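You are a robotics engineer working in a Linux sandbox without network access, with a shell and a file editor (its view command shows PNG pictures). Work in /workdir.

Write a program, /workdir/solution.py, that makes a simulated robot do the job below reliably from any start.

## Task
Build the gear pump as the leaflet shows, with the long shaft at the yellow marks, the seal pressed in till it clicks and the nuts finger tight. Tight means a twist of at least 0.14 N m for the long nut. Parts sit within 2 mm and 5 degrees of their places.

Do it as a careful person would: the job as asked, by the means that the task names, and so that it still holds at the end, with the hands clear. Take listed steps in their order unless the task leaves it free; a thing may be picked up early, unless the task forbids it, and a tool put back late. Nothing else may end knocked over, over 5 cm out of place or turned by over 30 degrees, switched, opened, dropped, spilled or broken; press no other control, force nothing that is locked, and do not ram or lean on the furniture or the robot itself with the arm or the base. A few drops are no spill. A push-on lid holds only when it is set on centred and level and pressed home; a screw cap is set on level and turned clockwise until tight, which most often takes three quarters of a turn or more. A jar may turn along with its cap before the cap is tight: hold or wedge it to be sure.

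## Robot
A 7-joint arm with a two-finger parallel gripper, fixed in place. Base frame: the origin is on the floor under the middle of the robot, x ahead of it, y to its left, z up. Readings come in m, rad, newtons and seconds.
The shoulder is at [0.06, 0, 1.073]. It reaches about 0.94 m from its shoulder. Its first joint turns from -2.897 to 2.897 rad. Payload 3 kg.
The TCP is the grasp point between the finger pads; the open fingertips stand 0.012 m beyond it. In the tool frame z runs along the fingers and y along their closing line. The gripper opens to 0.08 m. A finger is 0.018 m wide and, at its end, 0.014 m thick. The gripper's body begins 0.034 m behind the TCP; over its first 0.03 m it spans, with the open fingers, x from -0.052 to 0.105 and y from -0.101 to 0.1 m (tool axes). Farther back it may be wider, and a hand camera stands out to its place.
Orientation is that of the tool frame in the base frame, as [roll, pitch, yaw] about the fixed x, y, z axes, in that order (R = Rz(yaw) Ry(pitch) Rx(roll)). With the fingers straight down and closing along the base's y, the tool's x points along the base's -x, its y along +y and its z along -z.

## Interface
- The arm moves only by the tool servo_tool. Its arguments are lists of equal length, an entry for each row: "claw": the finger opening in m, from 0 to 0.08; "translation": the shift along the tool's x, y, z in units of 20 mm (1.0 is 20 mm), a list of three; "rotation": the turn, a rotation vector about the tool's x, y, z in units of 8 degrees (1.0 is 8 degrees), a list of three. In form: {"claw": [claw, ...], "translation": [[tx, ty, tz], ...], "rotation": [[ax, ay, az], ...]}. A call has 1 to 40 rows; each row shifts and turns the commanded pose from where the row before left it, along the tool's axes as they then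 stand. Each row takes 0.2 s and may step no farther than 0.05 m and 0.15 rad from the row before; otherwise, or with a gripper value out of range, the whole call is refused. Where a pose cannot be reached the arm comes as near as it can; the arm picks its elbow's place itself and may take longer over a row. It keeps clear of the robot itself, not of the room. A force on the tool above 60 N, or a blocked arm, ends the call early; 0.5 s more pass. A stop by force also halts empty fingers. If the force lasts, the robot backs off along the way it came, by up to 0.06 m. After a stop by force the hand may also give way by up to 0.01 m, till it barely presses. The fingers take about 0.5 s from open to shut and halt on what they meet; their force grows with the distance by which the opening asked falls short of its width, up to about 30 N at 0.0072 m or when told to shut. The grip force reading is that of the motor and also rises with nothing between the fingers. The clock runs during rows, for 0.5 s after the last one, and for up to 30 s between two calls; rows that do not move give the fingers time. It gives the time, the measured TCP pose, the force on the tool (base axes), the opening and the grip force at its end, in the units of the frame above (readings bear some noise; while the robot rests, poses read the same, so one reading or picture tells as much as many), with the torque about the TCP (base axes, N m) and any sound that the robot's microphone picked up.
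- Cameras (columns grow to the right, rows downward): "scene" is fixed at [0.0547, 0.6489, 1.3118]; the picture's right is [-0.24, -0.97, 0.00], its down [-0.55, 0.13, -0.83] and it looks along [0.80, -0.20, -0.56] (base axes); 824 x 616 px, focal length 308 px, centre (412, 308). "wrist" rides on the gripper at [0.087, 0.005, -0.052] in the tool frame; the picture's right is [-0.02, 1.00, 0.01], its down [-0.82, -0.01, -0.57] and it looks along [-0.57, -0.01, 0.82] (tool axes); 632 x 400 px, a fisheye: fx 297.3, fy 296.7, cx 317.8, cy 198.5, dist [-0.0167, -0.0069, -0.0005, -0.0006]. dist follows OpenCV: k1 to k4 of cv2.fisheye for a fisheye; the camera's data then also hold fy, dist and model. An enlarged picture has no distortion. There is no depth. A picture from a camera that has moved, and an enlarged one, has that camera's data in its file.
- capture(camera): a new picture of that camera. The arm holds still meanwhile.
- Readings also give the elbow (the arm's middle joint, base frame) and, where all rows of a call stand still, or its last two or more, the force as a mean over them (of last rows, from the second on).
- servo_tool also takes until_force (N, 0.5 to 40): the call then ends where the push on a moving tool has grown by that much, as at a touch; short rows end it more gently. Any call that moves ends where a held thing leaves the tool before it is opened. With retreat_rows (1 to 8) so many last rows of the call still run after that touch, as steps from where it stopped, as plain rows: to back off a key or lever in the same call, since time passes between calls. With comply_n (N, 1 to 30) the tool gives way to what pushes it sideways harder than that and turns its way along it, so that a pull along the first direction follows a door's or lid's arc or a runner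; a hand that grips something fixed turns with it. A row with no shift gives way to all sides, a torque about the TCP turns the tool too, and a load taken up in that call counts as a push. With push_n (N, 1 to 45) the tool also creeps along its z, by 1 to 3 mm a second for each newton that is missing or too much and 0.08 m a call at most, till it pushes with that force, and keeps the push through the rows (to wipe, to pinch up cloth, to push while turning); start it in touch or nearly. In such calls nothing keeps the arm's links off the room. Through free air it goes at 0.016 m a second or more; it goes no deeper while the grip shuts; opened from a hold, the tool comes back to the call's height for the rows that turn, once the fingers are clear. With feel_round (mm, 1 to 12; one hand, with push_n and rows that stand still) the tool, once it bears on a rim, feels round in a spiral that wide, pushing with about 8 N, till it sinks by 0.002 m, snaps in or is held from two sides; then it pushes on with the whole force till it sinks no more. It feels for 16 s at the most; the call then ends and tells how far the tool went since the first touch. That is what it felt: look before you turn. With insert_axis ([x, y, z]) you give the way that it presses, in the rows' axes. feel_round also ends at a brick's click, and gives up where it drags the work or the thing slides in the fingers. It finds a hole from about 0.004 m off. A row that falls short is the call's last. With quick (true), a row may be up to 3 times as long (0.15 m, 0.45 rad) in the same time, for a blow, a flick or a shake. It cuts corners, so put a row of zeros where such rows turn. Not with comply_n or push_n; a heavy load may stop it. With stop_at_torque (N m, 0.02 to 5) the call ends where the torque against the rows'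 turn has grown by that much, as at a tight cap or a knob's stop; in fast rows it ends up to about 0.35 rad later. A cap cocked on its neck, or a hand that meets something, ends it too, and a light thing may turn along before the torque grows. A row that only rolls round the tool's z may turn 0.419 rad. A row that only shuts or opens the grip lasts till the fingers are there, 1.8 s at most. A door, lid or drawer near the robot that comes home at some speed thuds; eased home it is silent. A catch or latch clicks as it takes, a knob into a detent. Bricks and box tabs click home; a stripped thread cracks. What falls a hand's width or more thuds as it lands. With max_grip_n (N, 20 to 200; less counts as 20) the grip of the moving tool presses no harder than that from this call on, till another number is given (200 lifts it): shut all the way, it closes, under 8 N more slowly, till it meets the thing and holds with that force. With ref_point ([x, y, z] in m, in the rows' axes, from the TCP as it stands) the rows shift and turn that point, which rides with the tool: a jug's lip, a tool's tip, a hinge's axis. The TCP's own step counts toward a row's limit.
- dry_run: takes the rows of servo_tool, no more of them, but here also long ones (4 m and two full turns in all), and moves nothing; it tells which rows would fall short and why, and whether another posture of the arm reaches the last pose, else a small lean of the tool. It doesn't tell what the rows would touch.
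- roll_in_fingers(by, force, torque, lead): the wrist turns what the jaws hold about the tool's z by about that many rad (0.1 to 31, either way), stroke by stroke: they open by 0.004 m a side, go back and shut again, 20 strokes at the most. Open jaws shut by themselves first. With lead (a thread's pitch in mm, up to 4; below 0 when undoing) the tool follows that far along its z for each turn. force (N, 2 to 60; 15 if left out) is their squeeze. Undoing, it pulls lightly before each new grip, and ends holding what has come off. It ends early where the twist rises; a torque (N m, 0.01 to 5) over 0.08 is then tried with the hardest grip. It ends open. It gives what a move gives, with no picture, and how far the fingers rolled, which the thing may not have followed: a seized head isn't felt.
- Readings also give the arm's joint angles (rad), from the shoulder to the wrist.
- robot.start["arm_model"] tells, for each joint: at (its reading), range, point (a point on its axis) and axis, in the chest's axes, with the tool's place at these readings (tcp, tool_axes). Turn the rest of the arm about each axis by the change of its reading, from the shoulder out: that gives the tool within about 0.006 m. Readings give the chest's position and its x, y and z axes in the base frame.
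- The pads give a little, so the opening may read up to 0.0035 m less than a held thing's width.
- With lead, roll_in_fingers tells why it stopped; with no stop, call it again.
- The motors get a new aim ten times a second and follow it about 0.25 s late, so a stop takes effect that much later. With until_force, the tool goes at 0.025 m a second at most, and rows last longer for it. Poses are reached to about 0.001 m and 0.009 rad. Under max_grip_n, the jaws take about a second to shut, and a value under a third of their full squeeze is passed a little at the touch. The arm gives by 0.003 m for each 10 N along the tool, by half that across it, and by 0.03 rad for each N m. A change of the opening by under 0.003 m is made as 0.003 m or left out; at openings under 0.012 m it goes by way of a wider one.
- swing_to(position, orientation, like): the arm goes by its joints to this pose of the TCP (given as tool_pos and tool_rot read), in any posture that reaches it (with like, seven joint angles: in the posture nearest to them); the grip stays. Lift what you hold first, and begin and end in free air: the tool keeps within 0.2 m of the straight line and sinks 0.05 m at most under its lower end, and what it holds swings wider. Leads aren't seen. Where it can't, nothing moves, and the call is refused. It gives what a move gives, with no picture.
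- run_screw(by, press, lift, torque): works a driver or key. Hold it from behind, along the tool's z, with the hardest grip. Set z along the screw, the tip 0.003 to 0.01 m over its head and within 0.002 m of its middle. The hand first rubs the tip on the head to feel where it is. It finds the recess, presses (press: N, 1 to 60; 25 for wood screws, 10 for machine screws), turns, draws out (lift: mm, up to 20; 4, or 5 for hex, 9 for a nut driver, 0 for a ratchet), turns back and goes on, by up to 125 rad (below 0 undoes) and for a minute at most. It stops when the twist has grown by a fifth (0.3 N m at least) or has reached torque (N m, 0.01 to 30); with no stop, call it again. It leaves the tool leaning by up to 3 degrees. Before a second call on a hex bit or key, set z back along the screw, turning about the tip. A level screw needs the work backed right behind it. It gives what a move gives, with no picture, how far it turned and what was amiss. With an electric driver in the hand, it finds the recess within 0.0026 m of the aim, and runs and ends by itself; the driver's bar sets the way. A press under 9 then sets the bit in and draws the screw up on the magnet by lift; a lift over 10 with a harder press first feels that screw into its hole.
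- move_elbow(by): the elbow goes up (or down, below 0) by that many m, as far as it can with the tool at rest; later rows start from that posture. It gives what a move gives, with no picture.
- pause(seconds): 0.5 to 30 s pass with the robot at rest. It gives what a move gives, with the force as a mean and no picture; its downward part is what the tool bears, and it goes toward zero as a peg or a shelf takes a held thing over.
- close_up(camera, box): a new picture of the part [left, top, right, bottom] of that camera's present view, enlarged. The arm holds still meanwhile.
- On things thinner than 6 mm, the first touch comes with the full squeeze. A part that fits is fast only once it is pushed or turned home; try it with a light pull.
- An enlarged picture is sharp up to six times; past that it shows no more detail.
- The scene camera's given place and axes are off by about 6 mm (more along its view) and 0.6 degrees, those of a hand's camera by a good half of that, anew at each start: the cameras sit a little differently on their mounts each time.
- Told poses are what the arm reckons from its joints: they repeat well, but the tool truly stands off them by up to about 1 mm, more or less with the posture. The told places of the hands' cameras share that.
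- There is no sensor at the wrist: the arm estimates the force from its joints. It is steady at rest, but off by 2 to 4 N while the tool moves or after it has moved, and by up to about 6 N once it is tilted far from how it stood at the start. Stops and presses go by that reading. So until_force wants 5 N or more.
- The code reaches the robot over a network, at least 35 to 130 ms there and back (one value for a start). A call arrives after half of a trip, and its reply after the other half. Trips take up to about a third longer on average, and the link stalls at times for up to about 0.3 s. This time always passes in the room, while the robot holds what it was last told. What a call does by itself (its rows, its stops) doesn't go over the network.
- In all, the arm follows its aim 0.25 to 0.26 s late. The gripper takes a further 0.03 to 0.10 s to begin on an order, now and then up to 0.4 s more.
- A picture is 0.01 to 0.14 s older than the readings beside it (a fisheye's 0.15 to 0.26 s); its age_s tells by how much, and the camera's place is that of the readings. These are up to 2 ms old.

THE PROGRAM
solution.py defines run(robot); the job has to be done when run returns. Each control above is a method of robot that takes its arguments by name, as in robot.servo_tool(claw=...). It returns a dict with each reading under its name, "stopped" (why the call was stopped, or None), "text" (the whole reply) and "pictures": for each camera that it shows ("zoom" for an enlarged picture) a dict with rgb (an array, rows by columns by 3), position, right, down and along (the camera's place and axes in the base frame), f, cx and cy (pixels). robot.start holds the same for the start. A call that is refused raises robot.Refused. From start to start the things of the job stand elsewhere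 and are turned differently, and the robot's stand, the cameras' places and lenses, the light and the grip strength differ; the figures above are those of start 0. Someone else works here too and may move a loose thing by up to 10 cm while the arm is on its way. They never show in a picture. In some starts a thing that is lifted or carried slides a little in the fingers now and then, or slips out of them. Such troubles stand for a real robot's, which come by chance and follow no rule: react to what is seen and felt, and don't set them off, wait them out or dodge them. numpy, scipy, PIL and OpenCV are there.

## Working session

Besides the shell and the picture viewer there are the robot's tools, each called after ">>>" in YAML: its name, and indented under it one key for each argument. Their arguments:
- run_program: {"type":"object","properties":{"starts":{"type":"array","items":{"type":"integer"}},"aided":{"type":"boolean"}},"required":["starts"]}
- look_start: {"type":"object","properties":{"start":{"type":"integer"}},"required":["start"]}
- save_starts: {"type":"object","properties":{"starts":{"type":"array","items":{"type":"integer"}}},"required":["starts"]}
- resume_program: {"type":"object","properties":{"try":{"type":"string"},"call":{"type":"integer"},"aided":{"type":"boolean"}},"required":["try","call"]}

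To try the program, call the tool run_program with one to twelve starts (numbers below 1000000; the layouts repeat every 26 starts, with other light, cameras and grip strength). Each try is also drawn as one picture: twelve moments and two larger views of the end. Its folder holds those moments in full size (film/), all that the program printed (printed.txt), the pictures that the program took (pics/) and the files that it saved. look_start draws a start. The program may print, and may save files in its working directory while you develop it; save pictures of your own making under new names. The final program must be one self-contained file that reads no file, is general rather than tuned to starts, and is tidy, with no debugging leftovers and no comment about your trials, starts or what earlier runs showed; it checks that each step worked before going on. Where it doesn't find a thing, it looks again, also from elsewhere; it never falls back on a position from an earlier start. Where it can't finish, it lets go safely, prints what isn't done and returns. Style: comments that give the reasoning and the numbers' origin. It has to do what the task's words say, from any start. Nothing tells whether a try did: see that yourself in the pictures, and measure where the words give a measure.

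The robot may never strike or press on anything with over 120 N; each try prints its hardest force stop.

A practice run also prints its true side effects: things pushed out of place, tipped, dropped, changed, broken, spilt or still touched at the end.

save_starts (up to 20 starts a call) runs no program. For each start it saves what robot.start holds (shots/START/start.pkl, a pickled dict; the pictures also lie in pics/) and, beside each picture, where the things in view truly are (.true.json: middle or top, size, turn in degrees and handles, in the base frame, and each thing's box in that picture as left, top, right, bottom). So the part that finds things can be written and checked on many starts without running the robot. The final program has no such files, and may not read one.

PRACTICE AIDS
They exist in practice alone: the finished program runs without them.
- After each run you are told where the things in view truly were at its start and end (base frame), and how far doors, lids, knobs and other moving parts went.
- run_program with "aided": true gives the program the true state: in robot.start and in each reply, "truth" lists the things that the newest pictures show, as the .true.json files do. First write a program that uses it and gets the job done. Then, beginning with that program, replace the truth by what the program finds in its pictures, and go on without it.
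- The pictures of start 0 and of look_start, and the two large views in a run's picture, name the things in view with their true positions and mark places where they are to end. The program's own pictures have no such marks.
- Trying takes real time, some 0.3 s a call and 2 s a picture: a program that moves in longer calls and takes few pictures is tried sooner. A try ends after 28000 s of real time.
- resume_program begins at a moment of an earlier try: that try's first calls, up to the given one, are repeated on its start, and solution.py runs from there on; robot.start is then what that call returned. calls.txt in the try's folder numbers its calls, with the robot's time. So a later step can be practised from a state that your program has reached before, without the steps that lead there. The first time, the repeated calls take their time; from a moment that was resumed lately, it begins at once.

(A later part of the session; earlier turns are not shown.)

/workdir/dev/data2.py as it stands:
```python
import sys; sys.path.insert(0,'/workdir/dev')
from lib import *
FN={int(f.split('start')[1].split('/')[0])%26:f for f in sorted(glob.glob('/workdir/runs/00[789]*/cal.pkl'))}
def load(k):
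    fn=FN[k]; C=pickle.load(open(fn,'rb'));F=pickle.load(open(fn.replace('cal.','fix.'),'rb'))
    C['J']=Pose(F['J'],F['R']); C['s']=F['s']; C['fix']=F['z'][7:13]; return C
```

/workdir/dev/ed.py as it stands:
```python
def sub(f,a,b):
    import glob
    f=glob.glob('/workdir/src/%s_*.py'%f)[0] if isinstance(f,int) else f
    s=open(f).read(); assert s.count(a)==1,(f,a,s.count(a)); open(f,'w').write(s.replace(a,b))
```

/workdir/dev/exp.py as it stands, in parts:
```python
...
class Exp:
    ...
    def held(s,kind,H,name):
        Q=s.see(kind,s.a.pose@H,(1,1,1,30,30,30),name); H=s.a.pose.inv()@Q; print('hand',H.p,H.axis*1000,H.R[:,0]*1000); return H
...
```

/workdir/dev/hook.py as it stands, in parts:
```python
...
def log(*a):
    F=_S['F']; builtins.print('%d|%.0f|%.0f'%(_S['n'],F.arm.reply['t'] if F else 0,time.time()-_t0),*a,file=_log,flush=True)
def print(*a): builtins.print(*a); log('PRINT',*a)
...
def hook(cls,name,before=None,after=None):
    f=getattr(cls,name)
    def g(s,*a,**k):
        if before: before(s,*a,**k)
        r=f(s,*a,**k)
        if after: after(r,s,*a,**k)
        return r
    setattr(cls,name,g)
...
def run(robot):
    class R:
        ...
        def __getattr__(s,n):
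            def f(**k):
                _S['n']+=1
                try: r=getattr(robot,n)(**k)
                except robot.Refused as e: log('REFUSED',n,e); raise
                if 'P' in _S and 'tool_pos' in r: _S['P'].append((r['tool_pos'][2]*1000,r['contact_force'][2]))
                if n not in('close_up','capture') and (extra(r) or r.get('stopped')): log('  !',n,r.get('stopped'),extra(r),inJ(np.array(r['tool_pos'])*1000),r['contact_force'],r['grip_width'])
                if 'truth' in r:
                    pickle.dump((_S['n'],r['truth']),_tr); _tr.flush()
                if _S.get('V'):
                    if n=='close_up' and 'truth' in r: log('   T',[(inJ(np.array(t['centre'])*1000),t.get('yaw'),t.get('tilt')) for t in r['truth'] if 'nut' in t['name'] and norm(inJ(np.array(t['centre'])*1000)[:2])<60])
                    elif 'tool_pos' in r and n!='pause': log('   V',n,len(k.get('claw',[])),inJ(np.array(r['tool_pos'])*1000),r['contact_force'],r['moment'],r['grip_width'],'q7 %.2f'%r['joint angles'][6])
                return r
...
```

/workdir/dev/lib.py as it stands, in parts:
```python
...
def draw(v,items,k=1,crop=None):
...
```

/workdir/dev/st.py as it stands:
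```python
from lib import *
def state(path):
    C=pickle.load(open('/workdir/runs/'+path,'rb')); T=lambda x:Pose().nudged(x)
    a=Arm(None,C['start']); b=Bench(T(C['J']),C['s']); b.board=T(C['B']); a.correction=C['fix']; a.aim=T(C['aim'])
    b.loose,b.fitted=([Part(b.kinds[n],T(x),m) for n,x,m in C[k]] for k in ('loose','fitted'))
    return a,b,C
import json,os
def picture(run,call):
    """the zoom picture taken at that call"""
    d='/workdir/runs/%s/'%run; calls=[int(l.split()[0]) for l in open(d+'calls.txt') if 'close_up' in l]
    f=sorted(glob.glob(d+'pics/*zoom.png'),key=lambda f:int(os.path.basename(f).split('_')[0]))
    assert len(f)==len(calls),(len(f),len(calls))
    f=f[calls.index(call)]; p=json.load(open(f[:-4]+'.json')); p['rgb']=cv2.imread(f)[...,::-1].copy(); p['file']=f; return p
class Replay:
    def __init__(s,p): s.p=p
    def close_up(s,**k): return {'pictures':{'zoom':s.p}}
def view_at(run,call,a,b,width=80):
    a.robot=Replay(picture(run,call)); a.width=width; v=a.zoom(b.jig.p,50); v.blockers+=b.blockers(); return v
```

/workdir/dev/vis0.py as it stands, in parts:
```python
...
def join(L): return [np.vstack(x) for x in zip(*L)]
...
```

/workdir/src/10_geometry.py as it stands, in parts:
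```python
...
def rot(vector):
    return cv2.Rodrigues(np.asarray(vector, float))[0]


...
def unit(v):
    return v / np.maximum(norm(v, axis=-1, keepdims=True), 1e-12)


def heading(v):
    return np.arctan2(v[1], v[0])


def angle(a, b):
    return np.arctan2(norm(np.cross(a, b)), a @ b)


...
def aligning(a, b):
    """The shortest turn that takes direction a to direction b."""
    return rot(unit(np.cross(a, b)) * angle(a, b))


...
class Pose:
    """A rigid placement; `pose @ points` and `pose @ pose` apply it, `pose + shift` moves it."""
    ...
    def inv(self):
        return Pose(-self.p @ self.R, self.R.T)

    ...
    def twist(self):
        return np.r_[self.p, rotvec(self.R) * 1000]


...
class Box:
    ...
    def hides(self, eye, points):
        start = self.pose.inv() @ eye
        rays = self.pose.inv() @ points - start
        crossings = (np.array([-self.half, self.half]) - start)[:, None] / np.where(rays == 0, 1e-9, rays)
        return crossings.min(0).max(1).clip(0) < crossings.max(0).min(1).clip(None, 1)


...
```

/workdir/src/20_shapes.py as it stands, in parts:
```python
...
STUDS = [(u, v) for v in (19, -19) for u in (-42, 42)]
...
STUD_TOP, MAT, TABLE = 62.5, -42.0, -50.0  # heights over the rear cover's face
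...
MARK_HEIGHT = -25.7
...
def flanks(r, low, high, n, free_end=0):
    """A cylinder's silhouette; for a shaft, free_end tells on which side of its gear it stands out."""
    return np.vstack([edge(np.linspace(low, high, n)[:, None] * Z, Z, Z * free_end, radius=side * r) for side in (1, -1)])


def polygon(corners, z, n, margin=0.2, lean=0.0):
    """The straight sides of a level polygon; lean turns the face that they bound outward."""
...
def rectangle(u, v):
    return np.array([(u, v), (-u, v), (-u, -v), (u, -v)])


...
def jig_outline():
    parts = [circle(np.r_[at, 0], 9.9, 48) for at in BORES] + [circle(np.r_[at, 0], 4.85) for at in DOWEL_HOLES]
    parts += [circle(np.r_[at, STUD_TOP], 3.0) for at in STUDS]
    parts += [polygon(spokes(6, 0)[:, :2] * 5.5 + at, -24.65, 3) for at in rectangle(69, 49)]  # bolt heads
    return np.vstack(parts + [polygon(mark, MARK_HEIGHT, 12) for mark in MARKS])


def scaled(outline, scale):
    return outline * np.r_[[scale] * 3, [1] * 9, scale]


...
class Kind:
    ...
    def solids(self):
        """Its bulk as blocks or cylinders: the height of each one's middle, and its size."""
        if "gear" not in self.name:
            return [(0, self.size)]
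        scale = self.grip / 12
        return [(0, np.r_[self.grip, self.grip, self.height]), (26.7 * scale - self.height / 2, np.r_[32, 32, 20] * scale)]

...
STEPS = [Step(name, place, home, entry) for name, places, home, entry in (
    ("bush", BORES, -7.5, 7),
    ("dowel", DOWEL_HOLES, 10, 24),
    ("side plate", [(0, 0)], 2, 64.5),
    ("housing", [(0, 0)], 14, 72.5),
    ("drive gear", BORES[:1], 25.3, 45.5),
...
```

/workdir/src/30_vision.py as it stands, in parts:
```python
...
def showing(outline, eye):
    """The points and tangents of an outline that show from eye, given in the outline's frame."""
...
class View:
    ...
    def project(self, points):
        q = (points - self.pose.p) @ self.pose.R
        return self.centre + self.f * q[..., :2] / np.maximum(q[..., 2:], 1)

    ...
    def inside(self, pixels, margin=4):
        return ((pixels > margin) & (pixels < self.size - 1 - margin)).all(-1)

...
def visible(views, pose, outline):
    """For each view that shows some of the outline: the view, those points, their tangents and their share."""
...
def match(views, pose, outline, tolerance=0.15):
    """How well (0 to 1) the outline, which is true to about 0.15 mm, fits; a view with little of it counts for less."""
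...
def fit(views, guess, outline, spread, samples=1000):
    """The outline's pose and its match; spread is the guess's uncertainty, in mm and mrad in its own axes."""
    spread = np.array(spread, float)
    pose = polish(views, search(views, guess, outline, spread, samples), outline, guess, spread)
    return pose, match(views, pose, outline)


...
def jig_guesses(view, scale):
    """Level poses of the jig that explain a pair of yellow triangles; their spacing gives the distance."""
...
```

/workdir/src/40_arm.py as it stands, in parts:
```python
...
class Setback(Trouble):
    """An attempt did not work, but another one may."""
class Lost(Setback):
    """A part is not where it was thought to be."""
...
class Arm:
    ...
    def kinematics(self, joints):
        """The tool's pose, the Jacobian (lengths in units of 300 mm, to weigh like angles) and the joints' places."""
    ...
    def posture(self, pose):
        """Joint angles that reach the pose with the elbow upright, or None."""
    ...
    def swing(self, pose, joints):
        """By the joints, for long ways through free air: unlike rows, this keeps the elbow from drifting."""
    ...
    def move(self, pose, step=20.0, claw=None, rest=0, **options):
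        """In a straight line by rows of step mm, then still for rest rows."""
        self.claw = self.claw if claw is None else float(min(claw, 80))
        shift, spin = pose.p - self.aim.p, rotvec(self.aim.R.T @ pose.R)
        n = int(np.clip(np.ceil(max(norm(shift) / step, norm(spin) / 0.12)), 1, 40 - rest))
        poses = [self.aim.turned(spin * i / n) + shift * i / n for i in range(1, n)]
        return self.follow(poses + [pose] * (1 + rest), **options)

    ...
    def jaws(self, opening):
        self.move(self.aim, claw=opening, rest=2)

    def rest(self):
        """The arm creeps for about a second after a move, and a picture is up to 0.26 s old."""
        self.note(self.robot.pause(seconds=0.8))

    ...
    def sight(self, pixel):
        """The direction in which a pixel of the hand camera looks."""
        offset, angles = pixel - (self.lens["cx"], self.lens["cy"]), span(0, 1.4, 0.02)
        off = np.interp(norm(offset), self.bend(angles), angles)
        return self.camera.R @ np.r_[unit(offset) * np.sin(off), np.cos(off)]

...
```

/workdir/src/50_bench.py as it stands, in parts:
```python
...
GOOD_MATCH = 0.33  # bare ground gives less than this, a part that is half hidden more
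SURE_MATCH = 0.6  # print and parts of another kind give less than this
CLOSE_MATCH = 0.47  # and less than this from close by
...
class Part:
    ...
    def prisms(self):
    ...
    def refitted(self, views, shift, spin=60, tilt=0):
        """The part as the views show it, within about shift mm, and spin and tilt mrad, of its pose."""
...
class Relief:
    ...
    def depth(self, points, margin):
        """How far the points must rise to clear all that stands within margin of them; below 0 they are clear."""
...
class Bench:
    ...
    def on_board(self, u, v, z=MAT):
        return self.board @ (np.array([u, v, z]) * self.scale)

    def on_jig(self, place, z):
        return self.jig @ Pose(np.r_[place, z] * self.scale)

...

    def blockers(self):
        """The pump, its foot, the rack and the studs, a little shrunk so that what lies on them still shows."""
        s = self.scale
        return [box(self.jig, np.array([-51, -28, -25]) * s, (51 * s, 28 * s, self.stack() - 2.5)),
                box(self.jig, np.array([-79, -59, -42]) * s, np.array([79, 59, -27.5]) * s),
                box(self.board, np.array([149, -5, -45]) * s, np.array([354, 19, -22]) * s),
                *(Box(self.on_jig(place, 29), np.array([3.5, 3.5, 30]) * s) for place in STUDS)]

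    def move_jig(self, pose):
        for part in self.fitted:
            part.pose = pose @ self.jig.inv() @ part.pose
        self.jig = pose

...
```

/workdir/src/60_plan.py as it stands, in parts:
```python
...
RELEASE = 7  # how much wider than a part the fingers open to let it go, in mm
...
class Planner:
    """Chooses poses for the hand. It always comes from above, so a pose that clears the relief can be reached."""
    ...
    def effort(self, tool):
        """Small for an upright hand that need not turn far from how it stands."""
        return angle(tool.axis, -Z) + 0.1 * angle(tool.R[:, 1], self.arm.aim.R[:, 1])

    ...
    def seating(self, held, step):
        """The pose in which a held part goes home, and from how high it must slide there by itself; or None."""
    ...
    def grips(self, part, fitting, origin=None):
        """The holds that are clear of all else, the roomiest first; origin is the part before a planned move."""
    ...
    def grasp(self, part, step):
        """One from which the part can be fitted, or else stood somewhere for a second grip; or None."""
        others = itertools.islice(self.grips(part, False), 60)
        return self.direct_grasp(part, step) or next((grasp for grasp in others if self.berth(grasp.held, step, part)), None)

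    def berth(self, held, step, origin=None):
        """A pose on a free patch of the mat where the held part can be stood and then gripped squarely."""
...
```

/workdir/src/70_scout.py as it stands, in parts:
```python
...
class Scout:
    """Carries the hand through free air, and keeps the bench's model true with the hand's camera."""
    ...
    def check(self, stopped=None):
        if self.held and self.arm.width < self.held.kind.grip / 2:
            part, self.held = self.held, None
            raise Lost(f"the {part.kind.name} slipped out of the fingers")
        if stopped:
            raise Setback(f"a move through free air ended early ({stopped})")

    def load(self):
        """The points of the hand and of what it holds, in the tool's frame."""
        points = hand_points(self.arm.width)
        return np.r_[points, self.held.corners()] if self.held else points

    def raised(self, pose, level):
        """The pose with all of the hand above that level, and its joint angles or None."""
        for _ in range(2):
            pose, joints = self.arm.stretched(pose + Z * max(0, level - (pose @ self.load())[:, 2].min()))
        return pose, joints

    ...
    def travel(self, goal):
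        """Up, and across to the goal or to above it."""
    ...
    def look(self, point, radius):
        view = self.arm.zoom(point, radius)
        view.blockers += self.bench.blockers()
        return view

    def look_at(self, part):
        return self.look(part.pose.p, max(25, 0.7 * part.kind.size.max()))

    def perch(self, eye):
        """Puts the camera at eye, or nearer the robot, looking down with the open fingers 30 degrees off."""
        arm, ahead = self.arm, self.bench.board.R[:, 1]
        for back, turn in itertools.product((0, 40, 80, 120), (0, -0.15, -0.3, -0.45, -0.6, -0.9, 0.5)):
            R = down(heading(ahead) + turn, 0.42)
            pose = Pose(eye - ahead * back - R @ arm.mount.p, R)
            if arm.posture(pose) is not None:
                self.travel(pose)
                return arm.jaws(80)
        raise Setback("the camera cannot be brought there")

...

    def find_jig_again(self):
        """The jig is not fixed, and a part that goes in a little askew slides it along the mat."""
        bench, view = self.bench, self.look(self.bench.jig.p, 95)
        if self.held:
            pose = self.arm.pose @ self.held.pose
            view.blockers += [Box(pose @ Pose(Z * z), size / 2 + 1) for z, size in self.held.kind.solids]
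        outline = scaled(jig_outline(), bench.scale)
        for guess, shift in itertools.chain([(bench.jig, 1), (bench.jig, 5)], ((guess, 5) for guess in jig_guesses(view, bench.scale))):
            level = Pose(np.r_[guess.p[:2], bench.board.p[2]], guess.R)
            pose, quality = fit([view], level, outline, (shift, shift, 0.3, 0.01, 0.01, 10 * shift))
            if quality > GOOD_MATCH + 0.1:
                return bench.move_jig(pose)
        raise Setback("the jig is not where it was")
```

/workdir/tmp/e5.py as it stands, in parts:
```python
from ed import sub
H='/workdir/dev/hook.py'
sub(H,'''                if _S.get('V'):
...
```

```bash
cd /workdir && cp -r src tmp/src_before_ctx6 && cat > tmp/e1.py <<'E'
from ed import sub
# C: more jig features
sub(20,'''def scaled(outline, scale):''','''def jig_silhouette():
    """Coarser edges, for views in which the pump or a held part hides most of the fine ones."""
    studs = [flanks(3.9, 4, 60, 15) + np.r_[at, np.zeros(11)] for at in STUDS]
    return np.vstack(studs + [polygon(rectangle(79.2, 59.2), MARK_HEIGHT, 24, 0.07)])


def scaled(outline, scale):''')
sub(50,'''    def blockers(self):
        """The pump, its foot, the rack and the studs, a little shrunk so that what lies on them still shows."""
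        s = self.scale
''','''    def blockers(self, eye):
        """The pump, its foot, the rack and all pins, a little shrunk so that what lies on them still shows."""
        s = self.scale
        pins = [(self.on_jig(place, STUD_TOP / 2).p, np.array([8, 8, STUD_TOP]) * s) for place in STUDS]
        pins += [(part.pose.p, part.kind.solids[0][1]) for part in self.fitted if not part.kind.slab]
''')
sub(50,'''                *(Box(self.on_jig(place, 29), np.array([3.5, 3.5, 30]) * s) for place in STUDS)]''',
'''                *(Box(Pose(p, rot(Z * heading(eye - p))), size * (0.35, 0.44, 0.47)) for p, size in pins)]''')
sub(70,"self.bench.blockers()","self.bench.blockers(view.pose.p)")
s=open('/workdir/src/70_scout.py').read()
s=s[:s.index('    def find_jig_again(self):')]+'''    def spot_jig(self, radius):
        """Whether the jig can be made out from where the hand stands; its pose is then brought up to date."""
        bench, view = self.bench, self.look(self.bench.jig.p, radius)
        if self.held:
            pose = self.arm.pose @ self.held.pose
            view.blockers += [Box(pose @ Pose(Z * z), size / 2 + 1) for z, size in self.held.kind.solids]
        outline = scaled(np.r_[jig_outline(), jig_silhouette()], bench.scale)
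        for guess, shift in itertools.chain([(bench.jig, 1), (bench.jig, 5)], ((guess, 5) for guess in jig_guesses(view, bench.scale))):
            level = Pose(np.r_[guess.p[:2], bench.board.p[2]], guess.R)
            pose, quality = fit([view], level, outline, (shift, shift, 0.3, 0.01, 0.01, 10 * shift))
            if quality > GOOD_MATCH + 0.1:
                bench.move_jig(pose)
                return True
        return False

    def find_jig_again(self):
        """The jig is not fixed, and a part that goes in a little askew slides it along the mat."""
        stands = [(0, -70, 250), (-90, -110, 330), (90, -110, 330)]
        radius = 95
        while not self.spot_jig(radius):
            if not stands:
                raise Setback("the jig is not where it was")
            self.perch(self.bench.jig @ stands.pop(0))
            radius += 40
'''
open('/workdir/src/70_scout.py','w').write(s)
sub(70,'''                self.travel(pose)
                return arm.jaws(80)''','''                self.travel(pose)
                return arm.jaws(0 if self.held else 80)''')
sub('/workdir/dev/st.py',"b.blockers()","b.blockers(v.pose.p)")
E
dev/py tmp/e1.py
cat > tmp/j2.py <<'E'
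from st import *
import re,sys
# replay all recorded jig looks in offers with the new outline
for run in sys.argv[1:]:
    L=open('/workdir/runs/%s/log.txt'%run).read().splitlines(); i=None; out=[]; seenk=set()
    for l in L:
        m=re.match(r'(\d+)\|\d+\|\d+ +(.*)',l)
        if not m: continue
        n,t=int(m[1]),m[2]
        if t.startswith('STEP'): i=int(t.split()[1])
        if t.startswith('held'): nums=[float(x) for x in re.findall(r'-?\d+\.?\d*',t)]
        if (t.startswith('jig') or 'jig is not' in t) and i not in seenk and i<19:
            seenk.add(i)
            a,b,C=state(run+'/state%02d.pkl'%i); S=Scout(a); S.bench=b
            a.robot=Replay(picture(run,n)); a.width=nums[6]
            k=b.kinds[STEPS[i].name]; S.held=Part(k,Pose(nums[:3],aligning(-Z,unit(np.array(nums[3:6])))@rot(X*np.pi)))
            j=b.jig; v=[]; lk=S.look; S.look=lambda *x:(v.append(lk(*x)),v[-1])[1]
            ok=S.spot_jig(95); o=scaled(np.r_[jig_outline(),jig_silhouette()],b.scale)
            sh=next(visible(v,b.jig,o))[3]
            old=np.array([float(x) for x in re.findall(r'-?\d+\.?\d*',t)]) if t.startswith('jig') else np.zeros(7)
            d=(j.inv()@b.jig).twist()-old[1:]
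            off=max(match(v,b.jig+b.jig.R@s,o) for s in (X*2,Y*2))
            out.append('%d:%s%.2f(%.2f) sh%.2f off%.2f d%.1f/%.0f'%(i,'' if ok else 'FAIL',match(v,b.jig,o),old[0],sh,off,norm(d[:2]),d[5]))
    print(run,' | '.join(out))
E
(TO=400 dev/py tmp/j2.py 030_start230 030_start213 & TO=400 dev/py tmp/j2.py 030_start215 030_start211; wait)
```

```text
030_start230 0:0.69(0.74) sh0.66 off0.31 d0.1/-0 | 1:0.65(0.70) sh0.78 off0.26 d0.1/-0 | 2:0.70(0.75) sh0.64 off0.32 d0.1/-1 | 3:0.77(0.82) sh0.67 off0.31 d0.1/-0 | 4:0.74(0.78) sh0.38 off0.28 d0.1/0 | 5:0.49(0.00) sh0.20 off0.19 d0.3/-1
030_start213 0:0.67(0.70) sh0.65 off0.36 d0.1/-0 | 1:0.65(0.67) sh0.72 off0.27 d0.1/-0 | 2:0.77(0.83) sh0.64 off0.30 d0.1/0 | 3:0.66(0.65) sh0.79 off0.32 d0.0/-0 | 4:0.76(0.81) sh0.56 off0.24 d0.1/0 | 5:0.75(0.84) sh0.44 off0.22 d0.1/1 | 6:0.68(0.75) sh0.44 off0.27 d0.1/-0 | 7:FAIL0.19(0.85) sh0.10 off0.11 d0.1/1 | 8:0.74(0.82) sh0.37 off0.27 d0.2/2 | 9:0.75(0.82) sh0.39 off0.28 d0.1/1 | 10:FAIL0.08(0.75) sh0.05 off0.03 d0.3/0 | 11:FAIL0.25(0.77) sh0.15 off0.08 d0.1/0 | 12:FAIL0.06(0.84) sh0.06 off0.02 d0.3/0 | 13:FAIL0.15(0.80) sh0.14 off0.09 d0.4/-1 | 14:FAIL0.07(0.82) sh0.06 off0.02 d0.4/1 | 15:FAIL0.16(0.76) sh0.13 off0.04 d0.4/-1 | 16:FAIL0.21(0.88) sh0.14 off0.08 d0.2/0 | 17:FAIL0.19(0.60) sh0.08 off0.06 d0.1/1
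030_start215 0:0.66(0.70) sh0.67 off0.33 d0.1/-0 | 1:0.62(0.66) sh0.76 off0.20 d0.1/-1 | 2:0.66(0.73) sh0.62 off0.25 d0.0/0 | 3:0.70(0.75) sh0.79 off0.25 d0.0/0 | 4:0.69(0.72) sh0.61 off0.21 d0.0/0 | 5:0.73(0.78) sh0.45 off0.20 d0.0/-0 | 6:0.70(0.76) sh0.54 off0.27 d0.1/0 | 7:FAIL0.25(0.70) sh0.14 off0.11 d0.1/-1 | 8:0.68(0.77) sh0.41 off0.23 d0.0/0 | 9:0.64(0.60) sh0.29 off0.37 d0.2/0 | 10:FAIL0.01(0.69) sh0.01 off0.01 d0.5/1 | 11:FAIL0.12(0.85) sh0.06 off0.02 d0.1/0 | 12:FAIL0.23(0.80) sh0.15 off0.09 d0.4/0 | 13:FAIL0.10(0.66) sh0.05 off0.01 d0.2/1 | 14:FAIL0.06(0.72) sh0.05 off0.01 d0.1/0 | 15:FAIL0.02(0.74) sh0.05 off0.01 d0.2/1 | 16:FAIL0.34(0.85) sh0.16 off0.07 d0.2/0
030_start211 0:0.67(0.70) sh0.67 off0.28 d0.0/0 | 1:0.69(0.76) sh0.59 off0.32 d0.0/-0 | 2:0.67(0.68) sh0.76 off0.40 d0.1/1 | 3:0.73(0.75) sh0.74 off0.40 d0.0/1 | 4:0.75(0.74) sh0.59 off0.38 d0.1/0 | 5:0.77(0.76) sh0.37 off0.39 d0.0/1 | 6:0.72(0.76) sh0.47 off0.30 d0.1/1 | 7:0.69(0.73) sh0.44 off0.30 d0.1/1 | 8:0.71(0.63) sh0.34 off0.38 d0.1/1 | 9:0.75(0.78) sh0.39 off0.23 d0.1/0 | 10:0.68(0.66) sh0.32 off0.23 d0.2/1 | 11:0.70(0.74) sh0.38 off0.27 d0.1/0 | 12:0.67(0.62) sh0.36 off0.27 d0.1/0 | 13:0.61(0.63) sh0.30 off0.22 d0.0/1 | 14:0.67(0.67) sh0.38 off0.24 d0.1/0 | 15:0.67(0.73) sh0.30 off0.31 d0.0/0 | 16:0.79(0.81) sh0.34 off0.36 d0.1/1 | 17:0.73(0.74) sh0.31 off0.22 d0.1/1 | 18:0.61(0.73) sh0.26 off0.30 d0.2/1
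```

```bash
cd /workdir && dev/lg 030_start215 | grep -A6 -E 'STEP (7|10) ' | cut -c1-150; cat > tmp/j3.py <<'E'
from st import *
import re
run='030_start215'
L=open('/workdir/runs/%s/log.txt'%run).read().splitlines()
k=[i for i,l in enumerate(L) if 'STEP 10' in l][0]; n=[int(l.split('|')[0]) for l in L[k:] if ' jig ' in l][0]
a,b,C=state(run+'/state10.pkl'); v=view_at(run,n,a,b,21); o=scaled(np.r_[jig_outline(),jig_silhouette()],b.scale)
P=b.jig@showing(o,b.jig.inv()@v.pose.p)[0]
print(n,v.inside(v.project(P)).mean(),[round(k.hides(v.pose.p,P).mean(),2) for k in v.blockers])
cv2.imwrite('/workdir/tmp/a.png',draw(v,[(b.jig,o)]))
E
dev/py tmp/j3.py
```

```text
319|452|871 STEP 7 idler gear
319|452|871 pick [214.6 6.8 -12.5]
323|458|876 see idler gear 0.63 d [0.4 -0.1 -0.5][-2 -4 -1] J [214.8 7.2 -13]
328|465|906 see idler gear 0.44 d [0.2 -0.1 -0.3][0 0 75] J [214.5 7.2 18.6]
328|465|906 see idler gear 0.44 d [0.2 -0.1 -0.3][1 0 75] J [214.5 7.2 18.6]
328|465|906 held [-2.8 -0 26.5] [149 0 -989] w 10.6 66.4
330|467|908 REFUSED swing_to it found no way there; nothing moved
--
413|584|1191 STEP 10 seal
413|584|1191 pick [316.3 -113.2 -35.9]
418|595|1198 see seal 0.65 d [0.7 -0.2 -0.2][0 0 0] J [316.9 -112.8 -36.1]
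423|601|1216 see seal 0.49 d [-0.3 0 0.2][-28 24 0] J [316.4 -112.6 -4.7]
423|601|1216 see seal 0.49 d [-0.3 0 0.2][-29 25 0] J [316.4 -112.6 -4.7]
423|601|1216 held [0.2 -0.2 10.8] [3 37 -999] w 18.9 65.7
427|607|1222 jig 0.69 [-0.5 -0 -0.1][0 0 -1]
427 0.17833333333333334 [(0.0), (0.0), (0.04), (0.0), (0.0), (0.6), (0.0), (0.0), (0.0), (0.0), (0.0), (0.0), (0.0), (0.0), (0.01), (0.01), (0.06), (0.04)]
```

View /workdir/tmp/a.png

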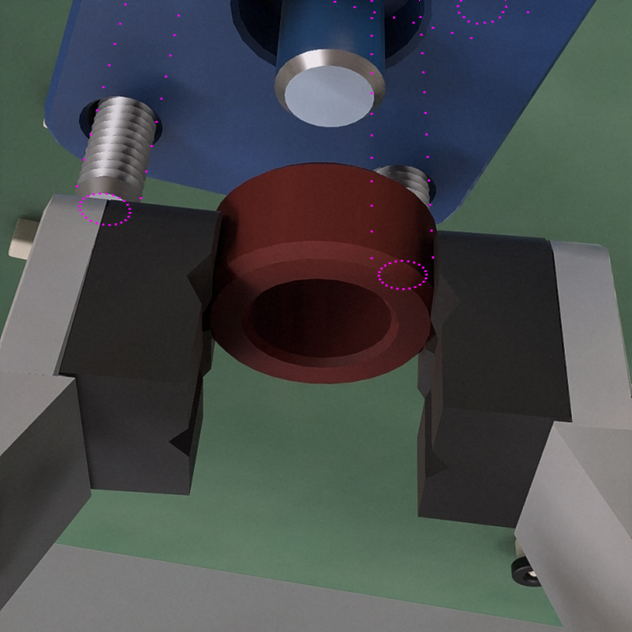

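```bash
cd /workdir && python3 - <<'E'
import sys; sys.path.insert(0,'dev')
from ed import sub
sub('/workdir/dev/hook.py',"except robot.Refused as e: log('REFUSED',n,e); raise","except robot.Refused as e: _S['n']-=1; log('REFUSED',n,e); raise")
sub('/workdir/tmp/j2.py',"n,t=int(m[1]),m[2]","n,t=int(m[1])-ref,m[2]; ref+=t.startswith('REFUSED')")
sub('/workdir/tmp/j2.py',"i=None;","i=None; ref=0;")
sub('/workdir/tmp/j2.py',"out.append('%d:%s%.2f(%.2f) sh%.2f off%.2f d%.1f/%.0f'%(i,'' if ok else 'FAIL',match(v,b.jig,o),old[0],sh,off,norm(d[:2]),d[5]))","out.append('%d:%s%.2f/%.2f/%.1f'%(i,'' if ok else 'FAIL',match(v,b.jig,o),off,norm(d[:2])))")
E
(TO=400 dev/py tmp/j2.py 030_start217 030_start213 & TO=400 dev/py tmp/j2.py 030_start215 030_start231; wait)
```

```text
030_start215 0:0.66/0.33/0.1 | 1:0.62/0.20/0.1 | 2:0.66/0.25/0.0 | 3:0.70/0.25/0.0 | 4:0.69/0.21/0.0 | 5:0.73/0.20/0.0 | 6:0.70/0.27/0.1 | 7:0.68/0.24/0.1 | 8:0.70/0.21/0.0 | 9:0.65/0.29/0.1 | 10:0.69/0.21/0.2 | 11:0.79/0.26/0.0 | 12:0.78/0.29/0.1 | 13:0.64/0.20/0.1 | 14:0.71/0.25/0.0 | 15:0.69/0.26/0.1 | 16:0.78/0.25/0.1
030_start231 0:0.64/0.34/0.1 | 1:0.65/0.26/0.1 | 2:0.71/0.27/0.0 | 3:0.71/0.25/0.1 | 4:0.75/0.24/0.0 | 5:0.74/0.20/0.1 | 6:0.76/0.26/0.0 | 7:0.76/0.24/0.1 | 8:0.73/0.38/0.0 | 9:0.76/0.39/0.1 | 10:0.73/0.35/0.2 | 11:0.76/0.28/0.1 | 12:0.73/0.27/0.1 | 13:0.78/0.26/0.0 | 14:0.76/0.29/0.1 | 15:0.80/0.26/0.1 | 16:0.81/0.30/0.1 | 17:0.77/0.26/0.1 | 18:0.70/0.25/0.0
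030_start217 0:0.68/0.34/0.1 | 1:0.63/0.22/0.1 | 2:0.67/0.29/0.0 | 3:0.70/0.27/0.0 | 4:0.77/0.29/0.2 | 5:0.76/0.29/0.1 | 6:0.76/0.35/0.1 | 7:0.75/0.35/0.1 | 8:0.68/0.18/0.0 | 9:0.64/0.30/0.1 | 10:0.71/0.31/0.2 | 11:0.83/0.29/0.0 | 12:0.81/0.30/0.1 | 13:0.84/0.30/0.0 | 14:0.80/0.28/0.0 | 15:0.83/0.28/0.0 | 16:0.80/0.28/0.1 | 17:0.64/0.21/0.1
030_start213 0:0.67/0.36/0.1 | 1:0.65/0.27/0.1 | 2:0.77/0.30/0.1 | 3:0.66/0.32/0.0 | 4:0.76/0.24/0.1 | 5:0.75/0.22/0.1 | 6:0.68/0.27/0.1 | 7:0.76/0.23/0.0 | 8:0.75/0.21/0.1 | 9:0.76/0.21/0.1 | 10:0.74/0.27/0.1 | 11:0.73/0.27/0.1 | 12:0.77/0.23/0.0 | 13:0.72/0.23/0.0 | 14:0.74/0.20/0.0 | 15:0.73/0.25/0.1 | 16:0.82/0.29/0.1 | 17:0.58/0.23/0.1
```

```bash
cd /workdir && cat > tmp/e2.py <<'E'
from ed import sub
sub(70,'''        outline = scaled(np.r_[jig_outline(), jig_silhouette()], bench.scale)
''','''        outline, best = scaled(np.r_[jig_outline(), jig_silhouette()], bench.scale), CLOSE_MATCH
''')
sub(70,'''            if quality > GOOD_MATCH + 0.1:
                bench.move_jig(pose)
                return True
        return False
''','''            if quality > best:
                best = quality
                bench.move_jig(pose)
            if best > SURE_MATCH:
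                break
        return best > CLOSE_MATCH
''')
# travel: really rise first
sub(70,'''            (start, first), (end, last) = (self.raised(pose, relief.prisms[:, 6].max() + room) for pose in (arm.aim, goal))
            if last is None:
                continue
            path = np.linspace(arm.joints if first is None else first, last, 25)[1:]
            if all(relief.depth(arm.kinematics(joints)[0] @ self.load(), 8) < -9 for joints in path):
                if start.p[2] > arm.aim.p[2] + 1:
                    self.check(arm.move(start, step=25))
                self.check(arm.swing(end, last))
                return
''','''            (start, _), (end, last) = (self.raised(pose, relief.prisms[:, 6].max() + room) for pose in (arm.aim, goal))
            if last is None:
                continue
            if start.p[2] > arm.aim.p[2] + 1:
                self.check(arm.move(start, step=25))
            path = np.linspace(arm.joints, last, 25)[1:]
            if all(relief.depth(arm.kinematics(joints)[0] @ self.load(), 8) < -9 for joints in path):
                return self.check(arm.swing(end, last))
''')
sub(70,"for room in (12, 25, 45, 75, 120):","for room in (14, 28, 45, 75, 120):")
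# E
sub(50,'''        pose, quality = fit(views, self.pose, kind.outline, np.r_[shift, 1, 1, spin if kind.period else 1])
        if tilt:
            # A thin part's tilt toward the camera is hard to see, so it is believed only if it fits clearly better.
            other = fit(views, self.pose, kind.outline, np.r_[shift, tilt, tilt, spin if kind.period else 1])
            if other[1] > quality + (0.06 if kind.size[0] < 25 else 0):
                pose, quality = other
        return Part(kind, pose, quality)
''','''        seen = Part(kind, *fit(views, self.pose, kind.outline, np.r_[shift, 1, 1, spin if kind.period else 1]))
        if tilt:
            # A thin part's tilt toward the camera is hard to see, so it is believed only if it fits clearly better.
            tilted = Part(kind, *fit(views, self.pose, kind.outline, np.r_[shift, tilt, tilt, spin if kind.period else 1]))
            seen = seen.or_else(tilted, views, 0.06 if kind.size[0] < 25 else 0)
        return seen

    def or_else(self, other, views, lead):
        """The other fit if it is better by that lead, and not merely by turning faint edges out of sight."""
        mine, its = (1 + sum(len(seen[1]) for seen in visible(views, part.pose, part.kind.outline)) for part in (self, other))
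        return other if other.match * min(1, 1.05 * its / mine) > self.match + lead else self
''')
sub(80,'''            seen = max(seen, expected.refitted([view], 3.5, spin, 150), key=lambda part: part.match + 0.08 * (part is seen))
        if seen.match > GOOD_MATCH:
            self.held.pose = self.arm.pose.inv() @ seen.pose
        return seen.match > GOOD_MATCH
''','''            seen = seen.or_else(expected.refitted([view], 3.5, spin, 150), [view], 0.08)
        if seen.match > FAINT_MATCH:
            self.held.pose = self.arm.pose.inv() @ seen.pose
        return seen.match > FAINT_MATCH
''')
sub(50,'''CLOSE_MATCH = 0.47  # and less than this from close by
''','''CLOSE_MATCH = 0.47  # and less than this from close by
FAINT_MATCH = 0.22  # a dark part between the dark pads still gives more than this
''')
sub(80,'''        self.arm.rest()
        view = self.look_at(Part(kind, pose))
        seen = Part(kind, pose).refitted([view], (0.5, 0.5, 1), 100)
        for lift in (5, 15):
            if seen.match < SURE_MATCH:
                other = Part(kind, pose + Z * lift).refitted([view], (0.5, 0.5, 4), 100, 30)
                seen = other if other.match > seen.match + 0.03 else seen
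        if seen.match < GOOD_MATCH or norm((seen.pose.p - pose.p)[:2]) > 3:
            raise Lost(f"the {kind.name} is not to be seen in its place")
        return Pose(seen.pose.p, aligning(seen.pose.axis, Z) @ seen.pose.R)
''','''        on_jig = self.bench.jig.inv() @ pose
        for side in (0, -60, 60):
            if side:
                self.perch(pose.p + self.bench.jig.R @ (side, -60, 170))
                self.find_jig_again()
                pose = self.bench.jig @ on_jig
            self.arm.rest()
            view = self.look_at(Part(kind, pose))
            seen = Part(kind, pose).refitted([view], (0.5, 0.5, 1), 100)
            for lift in (5, 15):
                if seen.match < SURE_MATCH:
                    seen = seen.or_else(Part(kind, pose + Z * lift).refitted([view], (0.5, 0.5, 4), 300, 30), [view], 0.03)
            if seen.match > GOOD_MATCH and norm((seen.pose.p - pose.p)[:2]) < 3:
                return Pose(seen.pose.p, aligning(seen.pose.axis, Z) @ seen.pose.R)
        raise Lost(f"the {kind.name} is not to be seen in its place")
''')
sub(80,'"dowel": (lead_in - 6, 20, 4.5)','"dowel": (lead_in - 6, 20, 2.8 + 0.3 * min(attempt, 4))')
# A
sub(60,'''                    # A lean below 0 lowers the camera till it sees the part side-on and cannot tell its tilt.
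                    yield self.effort(tool) + 2 * abs(roll) + 0.5 * bool(shift) - 2.5 * min(lean, 0), tool, pose
''','''                    # A lean below 0 lowers the camera till it sees a pin side-on and cannot tell its tilt.
                    side_on = 2.5 * max(-lean, 0) * (kind.height > 30)
                    yield self.effort(tool) + 2 * abs(roll) + 0.5 * bool(shift) + side_on, tool, pose
''')
sub(60,'''    def seating(self, held, step):
        """The pose in which a held part goes home, and from how high it must slide there by itself; or None."""
        kind, relief, options = held.kind, self.bench.relief(), []
        if angle(held.pose.axis, -Z) > kind.lean + 0.07 or norm(np.cross(held.pose.p - Z * 5, held.pose.axis)) > 8:
''','''    def seating(self, held, step):
        """The pose in which a held part goes home, and from how high it must slide there by itself; or None."""
        return self.seat_with(held, step, 1) or self.seat_with(held, step, 0)

    def seat_with(self, held, step, spare):
        """The same with so many mm to spare, as a part never sits in the fingers quite as planned."""
        kind, relief, options = held.kind, self.bench.relief(), []
        if angle(held.pose.axis, -Z) > kind.lean + 0.07 or norm(np.cross(held.pose.p - Z * 5, held.pose.axis)) > 8:
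''')
sub(60,'''(kind.grip, kind.grip + RELEASE), 1.5)
            if drop < kind.drop:''','''(kind.grip, kind.grip + RELEASE), 0.6 + spare)
            if drop < kind.drop + 1 - spare:''')
sub(60,"if self.seating(grasp.held, step)), None)","if self.seat_with(grasp.held, step, 1)), None)")
E
dev/py tmp/e2.py; cat tmp/t2.py; dev/lg 030_start208 | grep -A22 'STEP 0' | cut -c1-150;  dev/lg 030_start218 | tail -32 | cut -c1-200 | head -14
```

```text
from plan_test import *
for k in map(int,sys.argv[2:]):
    a,b=bench_of(k); P=Planner(a,b); out=[]; t0=time.time()
    for p in b.loose: p.pose=p.pose+unit((p.pose.p-a.shoulder)*[1,1,0])*float(sys.argv[1])
    far=max(norm((b.on_jig(s,70).p-a.shoulder)[:2]) for s in STUDS)
    for st in STEPS:
        kd=b.kinds[st.name]; L=sorted([p for p in b.loose if p.kind is kd],key=lambda p:norm(p.pose.p-a.shoulder))
        if L:
            p=L[0]; r=norm((p.pose.p-a.shoulder)[:2])
            if r>785:
              g=P.direct_grasp(p,st); h=not g and kd.slab and P.haul(p,st); g=g or h or P.grasp(p,st)
              if not g: out.append('NONE:%s%s r%.0f'%(st.name,(b.jig.inv()@p.pose.p).round(),r))
              elif h: out.append('haul %.0f lean %.2f'%(norm(h[2].p-p.pose.p),angle(h[0].axis,-Z)))
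              else:
                s=st.name[:2]+'%+.0f r%.0f'%(np.arcsin(g.held.pose.axis[0])*100,r)+('' if g.opening-kd.grip>15 else 'o%.0f'%(g.opening-kd.grip))
                if not P.seating(g.held,st): s+='B c%.1f'%covered(g.held)
                out.append(s)
            b.loose.remove(p)
        b.fitted.append(Part(kd,b.on_jig(st.place,st.home)))
    print(k,'%.0fs stud %.0f'%(time.time()-t0,far),' | '.join(out),flush=True)
100|124|308 STEP 0 bush
100|124|308 pick [240.6 -242.8 -35.8]
104|133|316 see bush 0.69 d [0.2 0.2 0.3][0 0 0] J [240.6 -242.5 -35.5]
109|140|328 see bush 0.55 d [0 0.6 0.7][0 0 0] J [240.3 -241.7 -4.2]
109|140|328 see bush 0.55 d [0 0.6 0.7][0 0 0] J [240.3 -241.6 -4.1]
109|140|328 held [5.5 -0.3 12.5] [0 -0 -1000] w 16.3 56.1
109|140|328 set_down
113|148|338 see bush 0.53 d [0 -0 0][0 0 0] J [119.6 -136.3 -15.3]
113|148|338 see bush 0.53 d [-0 -0 0][0 0 0] J [119.5 -136.4 -15.3]
120|156|361 press [118.9 -141.7 -24.6] left 2.1 3.5/0 2.3/0 2.1/4 2.1/6 2.1/5 2.1/1
122|158|364 pick [249 -181.3 -35.8]
127|167|370 see bush 0.59 d [-0.2 0.2 0.2][0 0 0] J [248.7 -181.3 -35.6]
131|175|376 see bush 0.61 d [0.1 0.1 -0.1][0 0 0] J [248.6 -181.1 -35.7]
135|182|381 see bush 0.63 d [0.2 -0.1 -0][0 0 0] J [248.8 -181.1 -35.7]
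140|188|392 see bush 0.55 d [-0.2 -0.4 1.2][0 0 0] J [248.5 -181.9 -4.1]
140|188|392 see bush 0.55 d [-0.2 -0.5 1.2][0 0 0] J [248.5 -181.9 -4.2]
140|188|392 held [-5.4 -0.2 12] [-0 0 -1000] w 16.1 55.7
140|188|392 set_down
144|198|403 see bush 0.52 d [0 0.2 0.1][0 0 0] J [30.2 -190.3 -15.6]
144|198|403 see bush 0.51 d [0 0.3 0.1][0 0 0] J [30.2 -190.3 -15.6]
152|207|430 press [31 -186 -25.2] left 1.9 4.0/-0 2.3/-0 1.9/3 1.8/7 1.9/4 1.9/6 1.9/0
154|209|434 pick [29.9 -191 -35.1]
159|218|439 see bush 0.59 d [0.1 -0.4 -0.5][0 0 0] J [29.9 -191.5 -35.7]
89|123|313 held [1.1 -0.1 12] [-150 -0 -989] w 16.2 33.0
93|130|324 jig 0.69 [0.2 -0.6 0.1][0 0 1]
94|130|325 see bush 0.63 d [0.3 -0.1 0.1][0 0 0] J [-13.1 0.4 21.5]
99|136|341 press [-12.8 -0.1 14] left -0.6 4.3/1 1.5/1 -0.6/1 -0.5/1
103|140|346 see bush 0.85 d [-0.4 0.6 0.1][0 0 0] J [-13.8 0.5 -7.3]
103|140|346 STEP 1 bush
103|140|351 pick [-52.7 84.3 -41.8]
107|156|363 see bush 0.67 d [-0.5 0.1 -0.5][0 0 0] J [-53.2 83.9 -42.3]
107|156|367 PRINT bush: the fingers find no room at the bush; trying again
138|180|400 stock [('sid', 0.85, ([-307., 12., -31])), ('hou', 0.85, ([-371., -197., -31])), ('sid', 0.83, ([-171., 13., -31])), ('cov', 0.8, ([11., -212., -30])), ('bus', 0.8, ([-53., 84., -42])), ('
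138|180|409 pick [-53.2 83.9 -42.3]
142|204|423 see bush 0.84 d [-0.8 -0.1 0.3][0 0 0] J [-53.6 83.2 -42]
146|213|430 see bush 0.83 d [0.3 -0.2 -0.1][0 0 0] J [-53.3 83.3 -42.2]
146|213|433 PRINT bush: the fingers find no room at the bush; trying again
```

View /workdir/runs/030_start218/film.png

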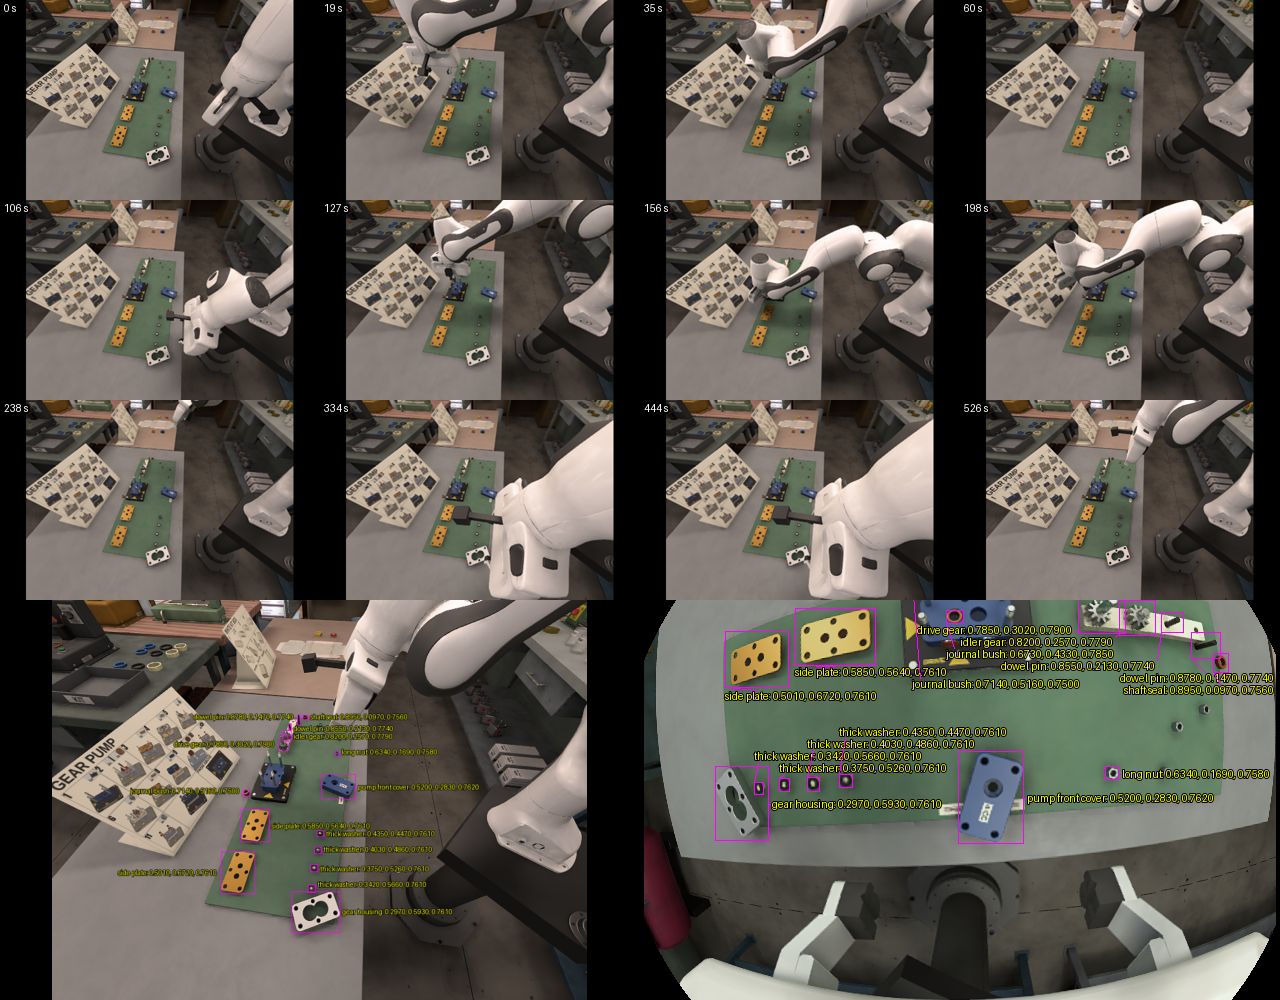

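```bash
cd /workdir && cat > tmp/d1.py <<'E'
from st import *
a,b,C=state('030_start218/state01.pkl'); P=Planner(a,b); st=STEPS[1]
p=[q for q in b.loose if q.kind.name=='bush'][0]; p.pose=Pose(b.jig@(-53.3,83.3,-42.2))
print(b.scale,b.on_board(0,0,TABLE)[2]-b.jig.p[2],norm((p.pose.p-a.shoulder)[:2]),heading(p.pose.p-a.shoulder)-heading(b.jig.R[:,1]))
for b.leaflet in (87,112,137,162):
    t=time.time(); G=list(P.grips(p,True)); print(b.leaflet,len(G),'%.0fs'%(time.time()-t))
    for g in G[:8]:
        s=P.seat_with(g.held,st,1); s0=P.seat_with(g.held,st,0)
        print('  ',g.opening-p.kind.grip,g.held.pose.p,g.held.pose.axis,'yaw %.2f'%heading(b.jig.R.T@g.tool.R[:,0]),a.posture(g.tool)[3].round(2),s and round(s[1],1),s0 and round(s0[1],1),bool(P.berth(g.held,st,p)))
    G=list(itertools.islice(P.grips(p,False),8))
    for g in G[:6]:
        print('  N',g.opening-p.kind.grip,g.held.pose.p,g.held.pose.axis,'yaw %.2f'%heading(b.jig.R.T@g.tool.R[:,0]),a.posture(g.tool)[3].round(2),bool(P.berth(g.held,st,p)))
E
TO=300 dev/py tmp/d1.py; cat dev/plan_test.py | head -40; python3 - <<'E'
import json,glob
t=json.load(open(glob.glob('/workdir/shots/10/pics/*scene.true.json')[0]))
t=t if isinstance(t,list) else t.get('things',t)
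print([ (x['name']) for x in t])
E
```

```text
0.9769972461196543 -48.98061663154658 832.8029403964913 0.003191954180162715
87 0 1s
112 2 1s
 7.0 [1.15 -0 13.05] [-0.3 0 -0.96] yaw -1.71 0.94 9.3 9.3 True
 7.0 [7.08 0 15.28] [-0.3 0 -0.96] yaw -1.97 0.84 5.5 5.5 True
 N 7.0 [1.15 -0 13.05] [-0.3 0 -0.96] yaw -1.71 0.94 True
 N 7.0 [7.08 0 15.28] [-0.3 0 -0.96] yaw -1.97 0.84 True
137 3 1s
 7.0 [-7.08 0 15.28] [0.3 0 -0.96] yaw 1.17 0.84 None None True
 7.0 [1.15 -0 13.05] [-0.3 0 -0.96] yaw -1.71 0.94 9.3 9.3 True
 7.0 [7.08 0 15.28] [-0.3 0 -0.96] yaw -1.97 0.84 5.5 5.5 True
 N 7.0 [-7.08 0 15.28] [0.3 0 -0.96] yaw 1.17 0.84 True
 N 7.0 [1.15 -0 13.05] [-0.3 0 -0.96] yaw -1.71 0.94 True
 N 7.0 [7.08 0 15.28] [-0.3 0 -0.96] yaw -1.97 0.84 True
162 3 2s
 7.0 [-7.08 0 15.28] [0.3 0 -0.96] yaw 1.17 0.84 None None True
 7.0 [1.15 -0 13.05] [-0.3 0 -0.96] yaw -1.71 0.94 9.3 9.3 True
 7.0 [7.08 0 15.28] [-0.3 0 -0.96] yaw -1.97 0.84 5.5 5.5 True
 N 7.0 [-7.08 0 15.28] [0.3 0 -0.96] yaw 1.17 0.84 True
 N 7.0 [1.15 -0 13.05] [-0.3 0 -0.96] yaw -1.71 0.94 True
 N 7.0 [7.08 0 15.28] [-0.3 0 -0.96] yaw -1.97 0.84 True
from data2 import *
def bench_of(k):
    C=load(k); J=C['J']; J=Pose(J.p,rot(Z*heading(J.R[:,0]))); b=Bench(J,C['s']); a=Arm(None,C['start'])
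    for t in C['T']:
        if t['name'] in NAMES:
            kd=b.kinds[NAMES[t['name']]]; R=rot(Z*np.radians(t['yaw']))
            if t['tilt']>20: R=rot(J.R[:,0]*np.radians(t['tilt']))@J.R
            b.loose.append(Part(kd,Pose(np.array(t['centre'])*1000,R)))
    return a,b
if __name__=='__main__':
  for k in map(int,sys.argv[1:]):
    a,b=bench_of(k); P=Planner(a,b); out=[]; t0=time.time()
    for st in STEPS:
        kd=b.kinds[st.name]; L=sorted([p for p in b.loose if p.kind is kd],key=lambda p:norm(p.pose.p-a.shoulder))
        if L:
            p=L[0]; g=P.grasp(p,st)
            while not g and b.leaflet<160: b.leaflet+=25; g=P.grasp(p,st); out.append('L')
            b.leaflet=LEAFLET
            if not g: out.append('NONE:%s%s'%(st.name,(b.jig.inv()@p.pose.p).round()))
            else:
                s=st.name[:2]+'%.0f'%(angle(g.tool.axis,-Z)*100)+('' if g.opening-kd.grip>15 else 'o%.0f'%(g.opening-kd.grip))
                if not P.seating(g.held,st): s+='B%s'%(b.jig.inv()@P.berth(g.held,st,p).p)[:2].round()
                else: s+='d%.0f'%P.seating(g.held,st)[1]
                out.append(s)
            b.loose.remove(p)
        if st.name!='nut' and not P.tamping(kd,st): out.append('notamp')
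        b.fitted.append(Part(kd,b.on_jig(st.place,st.home)))
    print(k,'%.0fs'%(time.time()-t0),' '.join(out),flush=True)
['drive gear', 'idler gear', 'journal bush', 'dowel pin', 'side plate', 'journal bush', 'dowel pin', 'side plate', 'gear housing', 'pump front cover', 'thick washer', 'thick washer', 'thick washer', 'thick washer', 'shaft seal', 'long nut']
```

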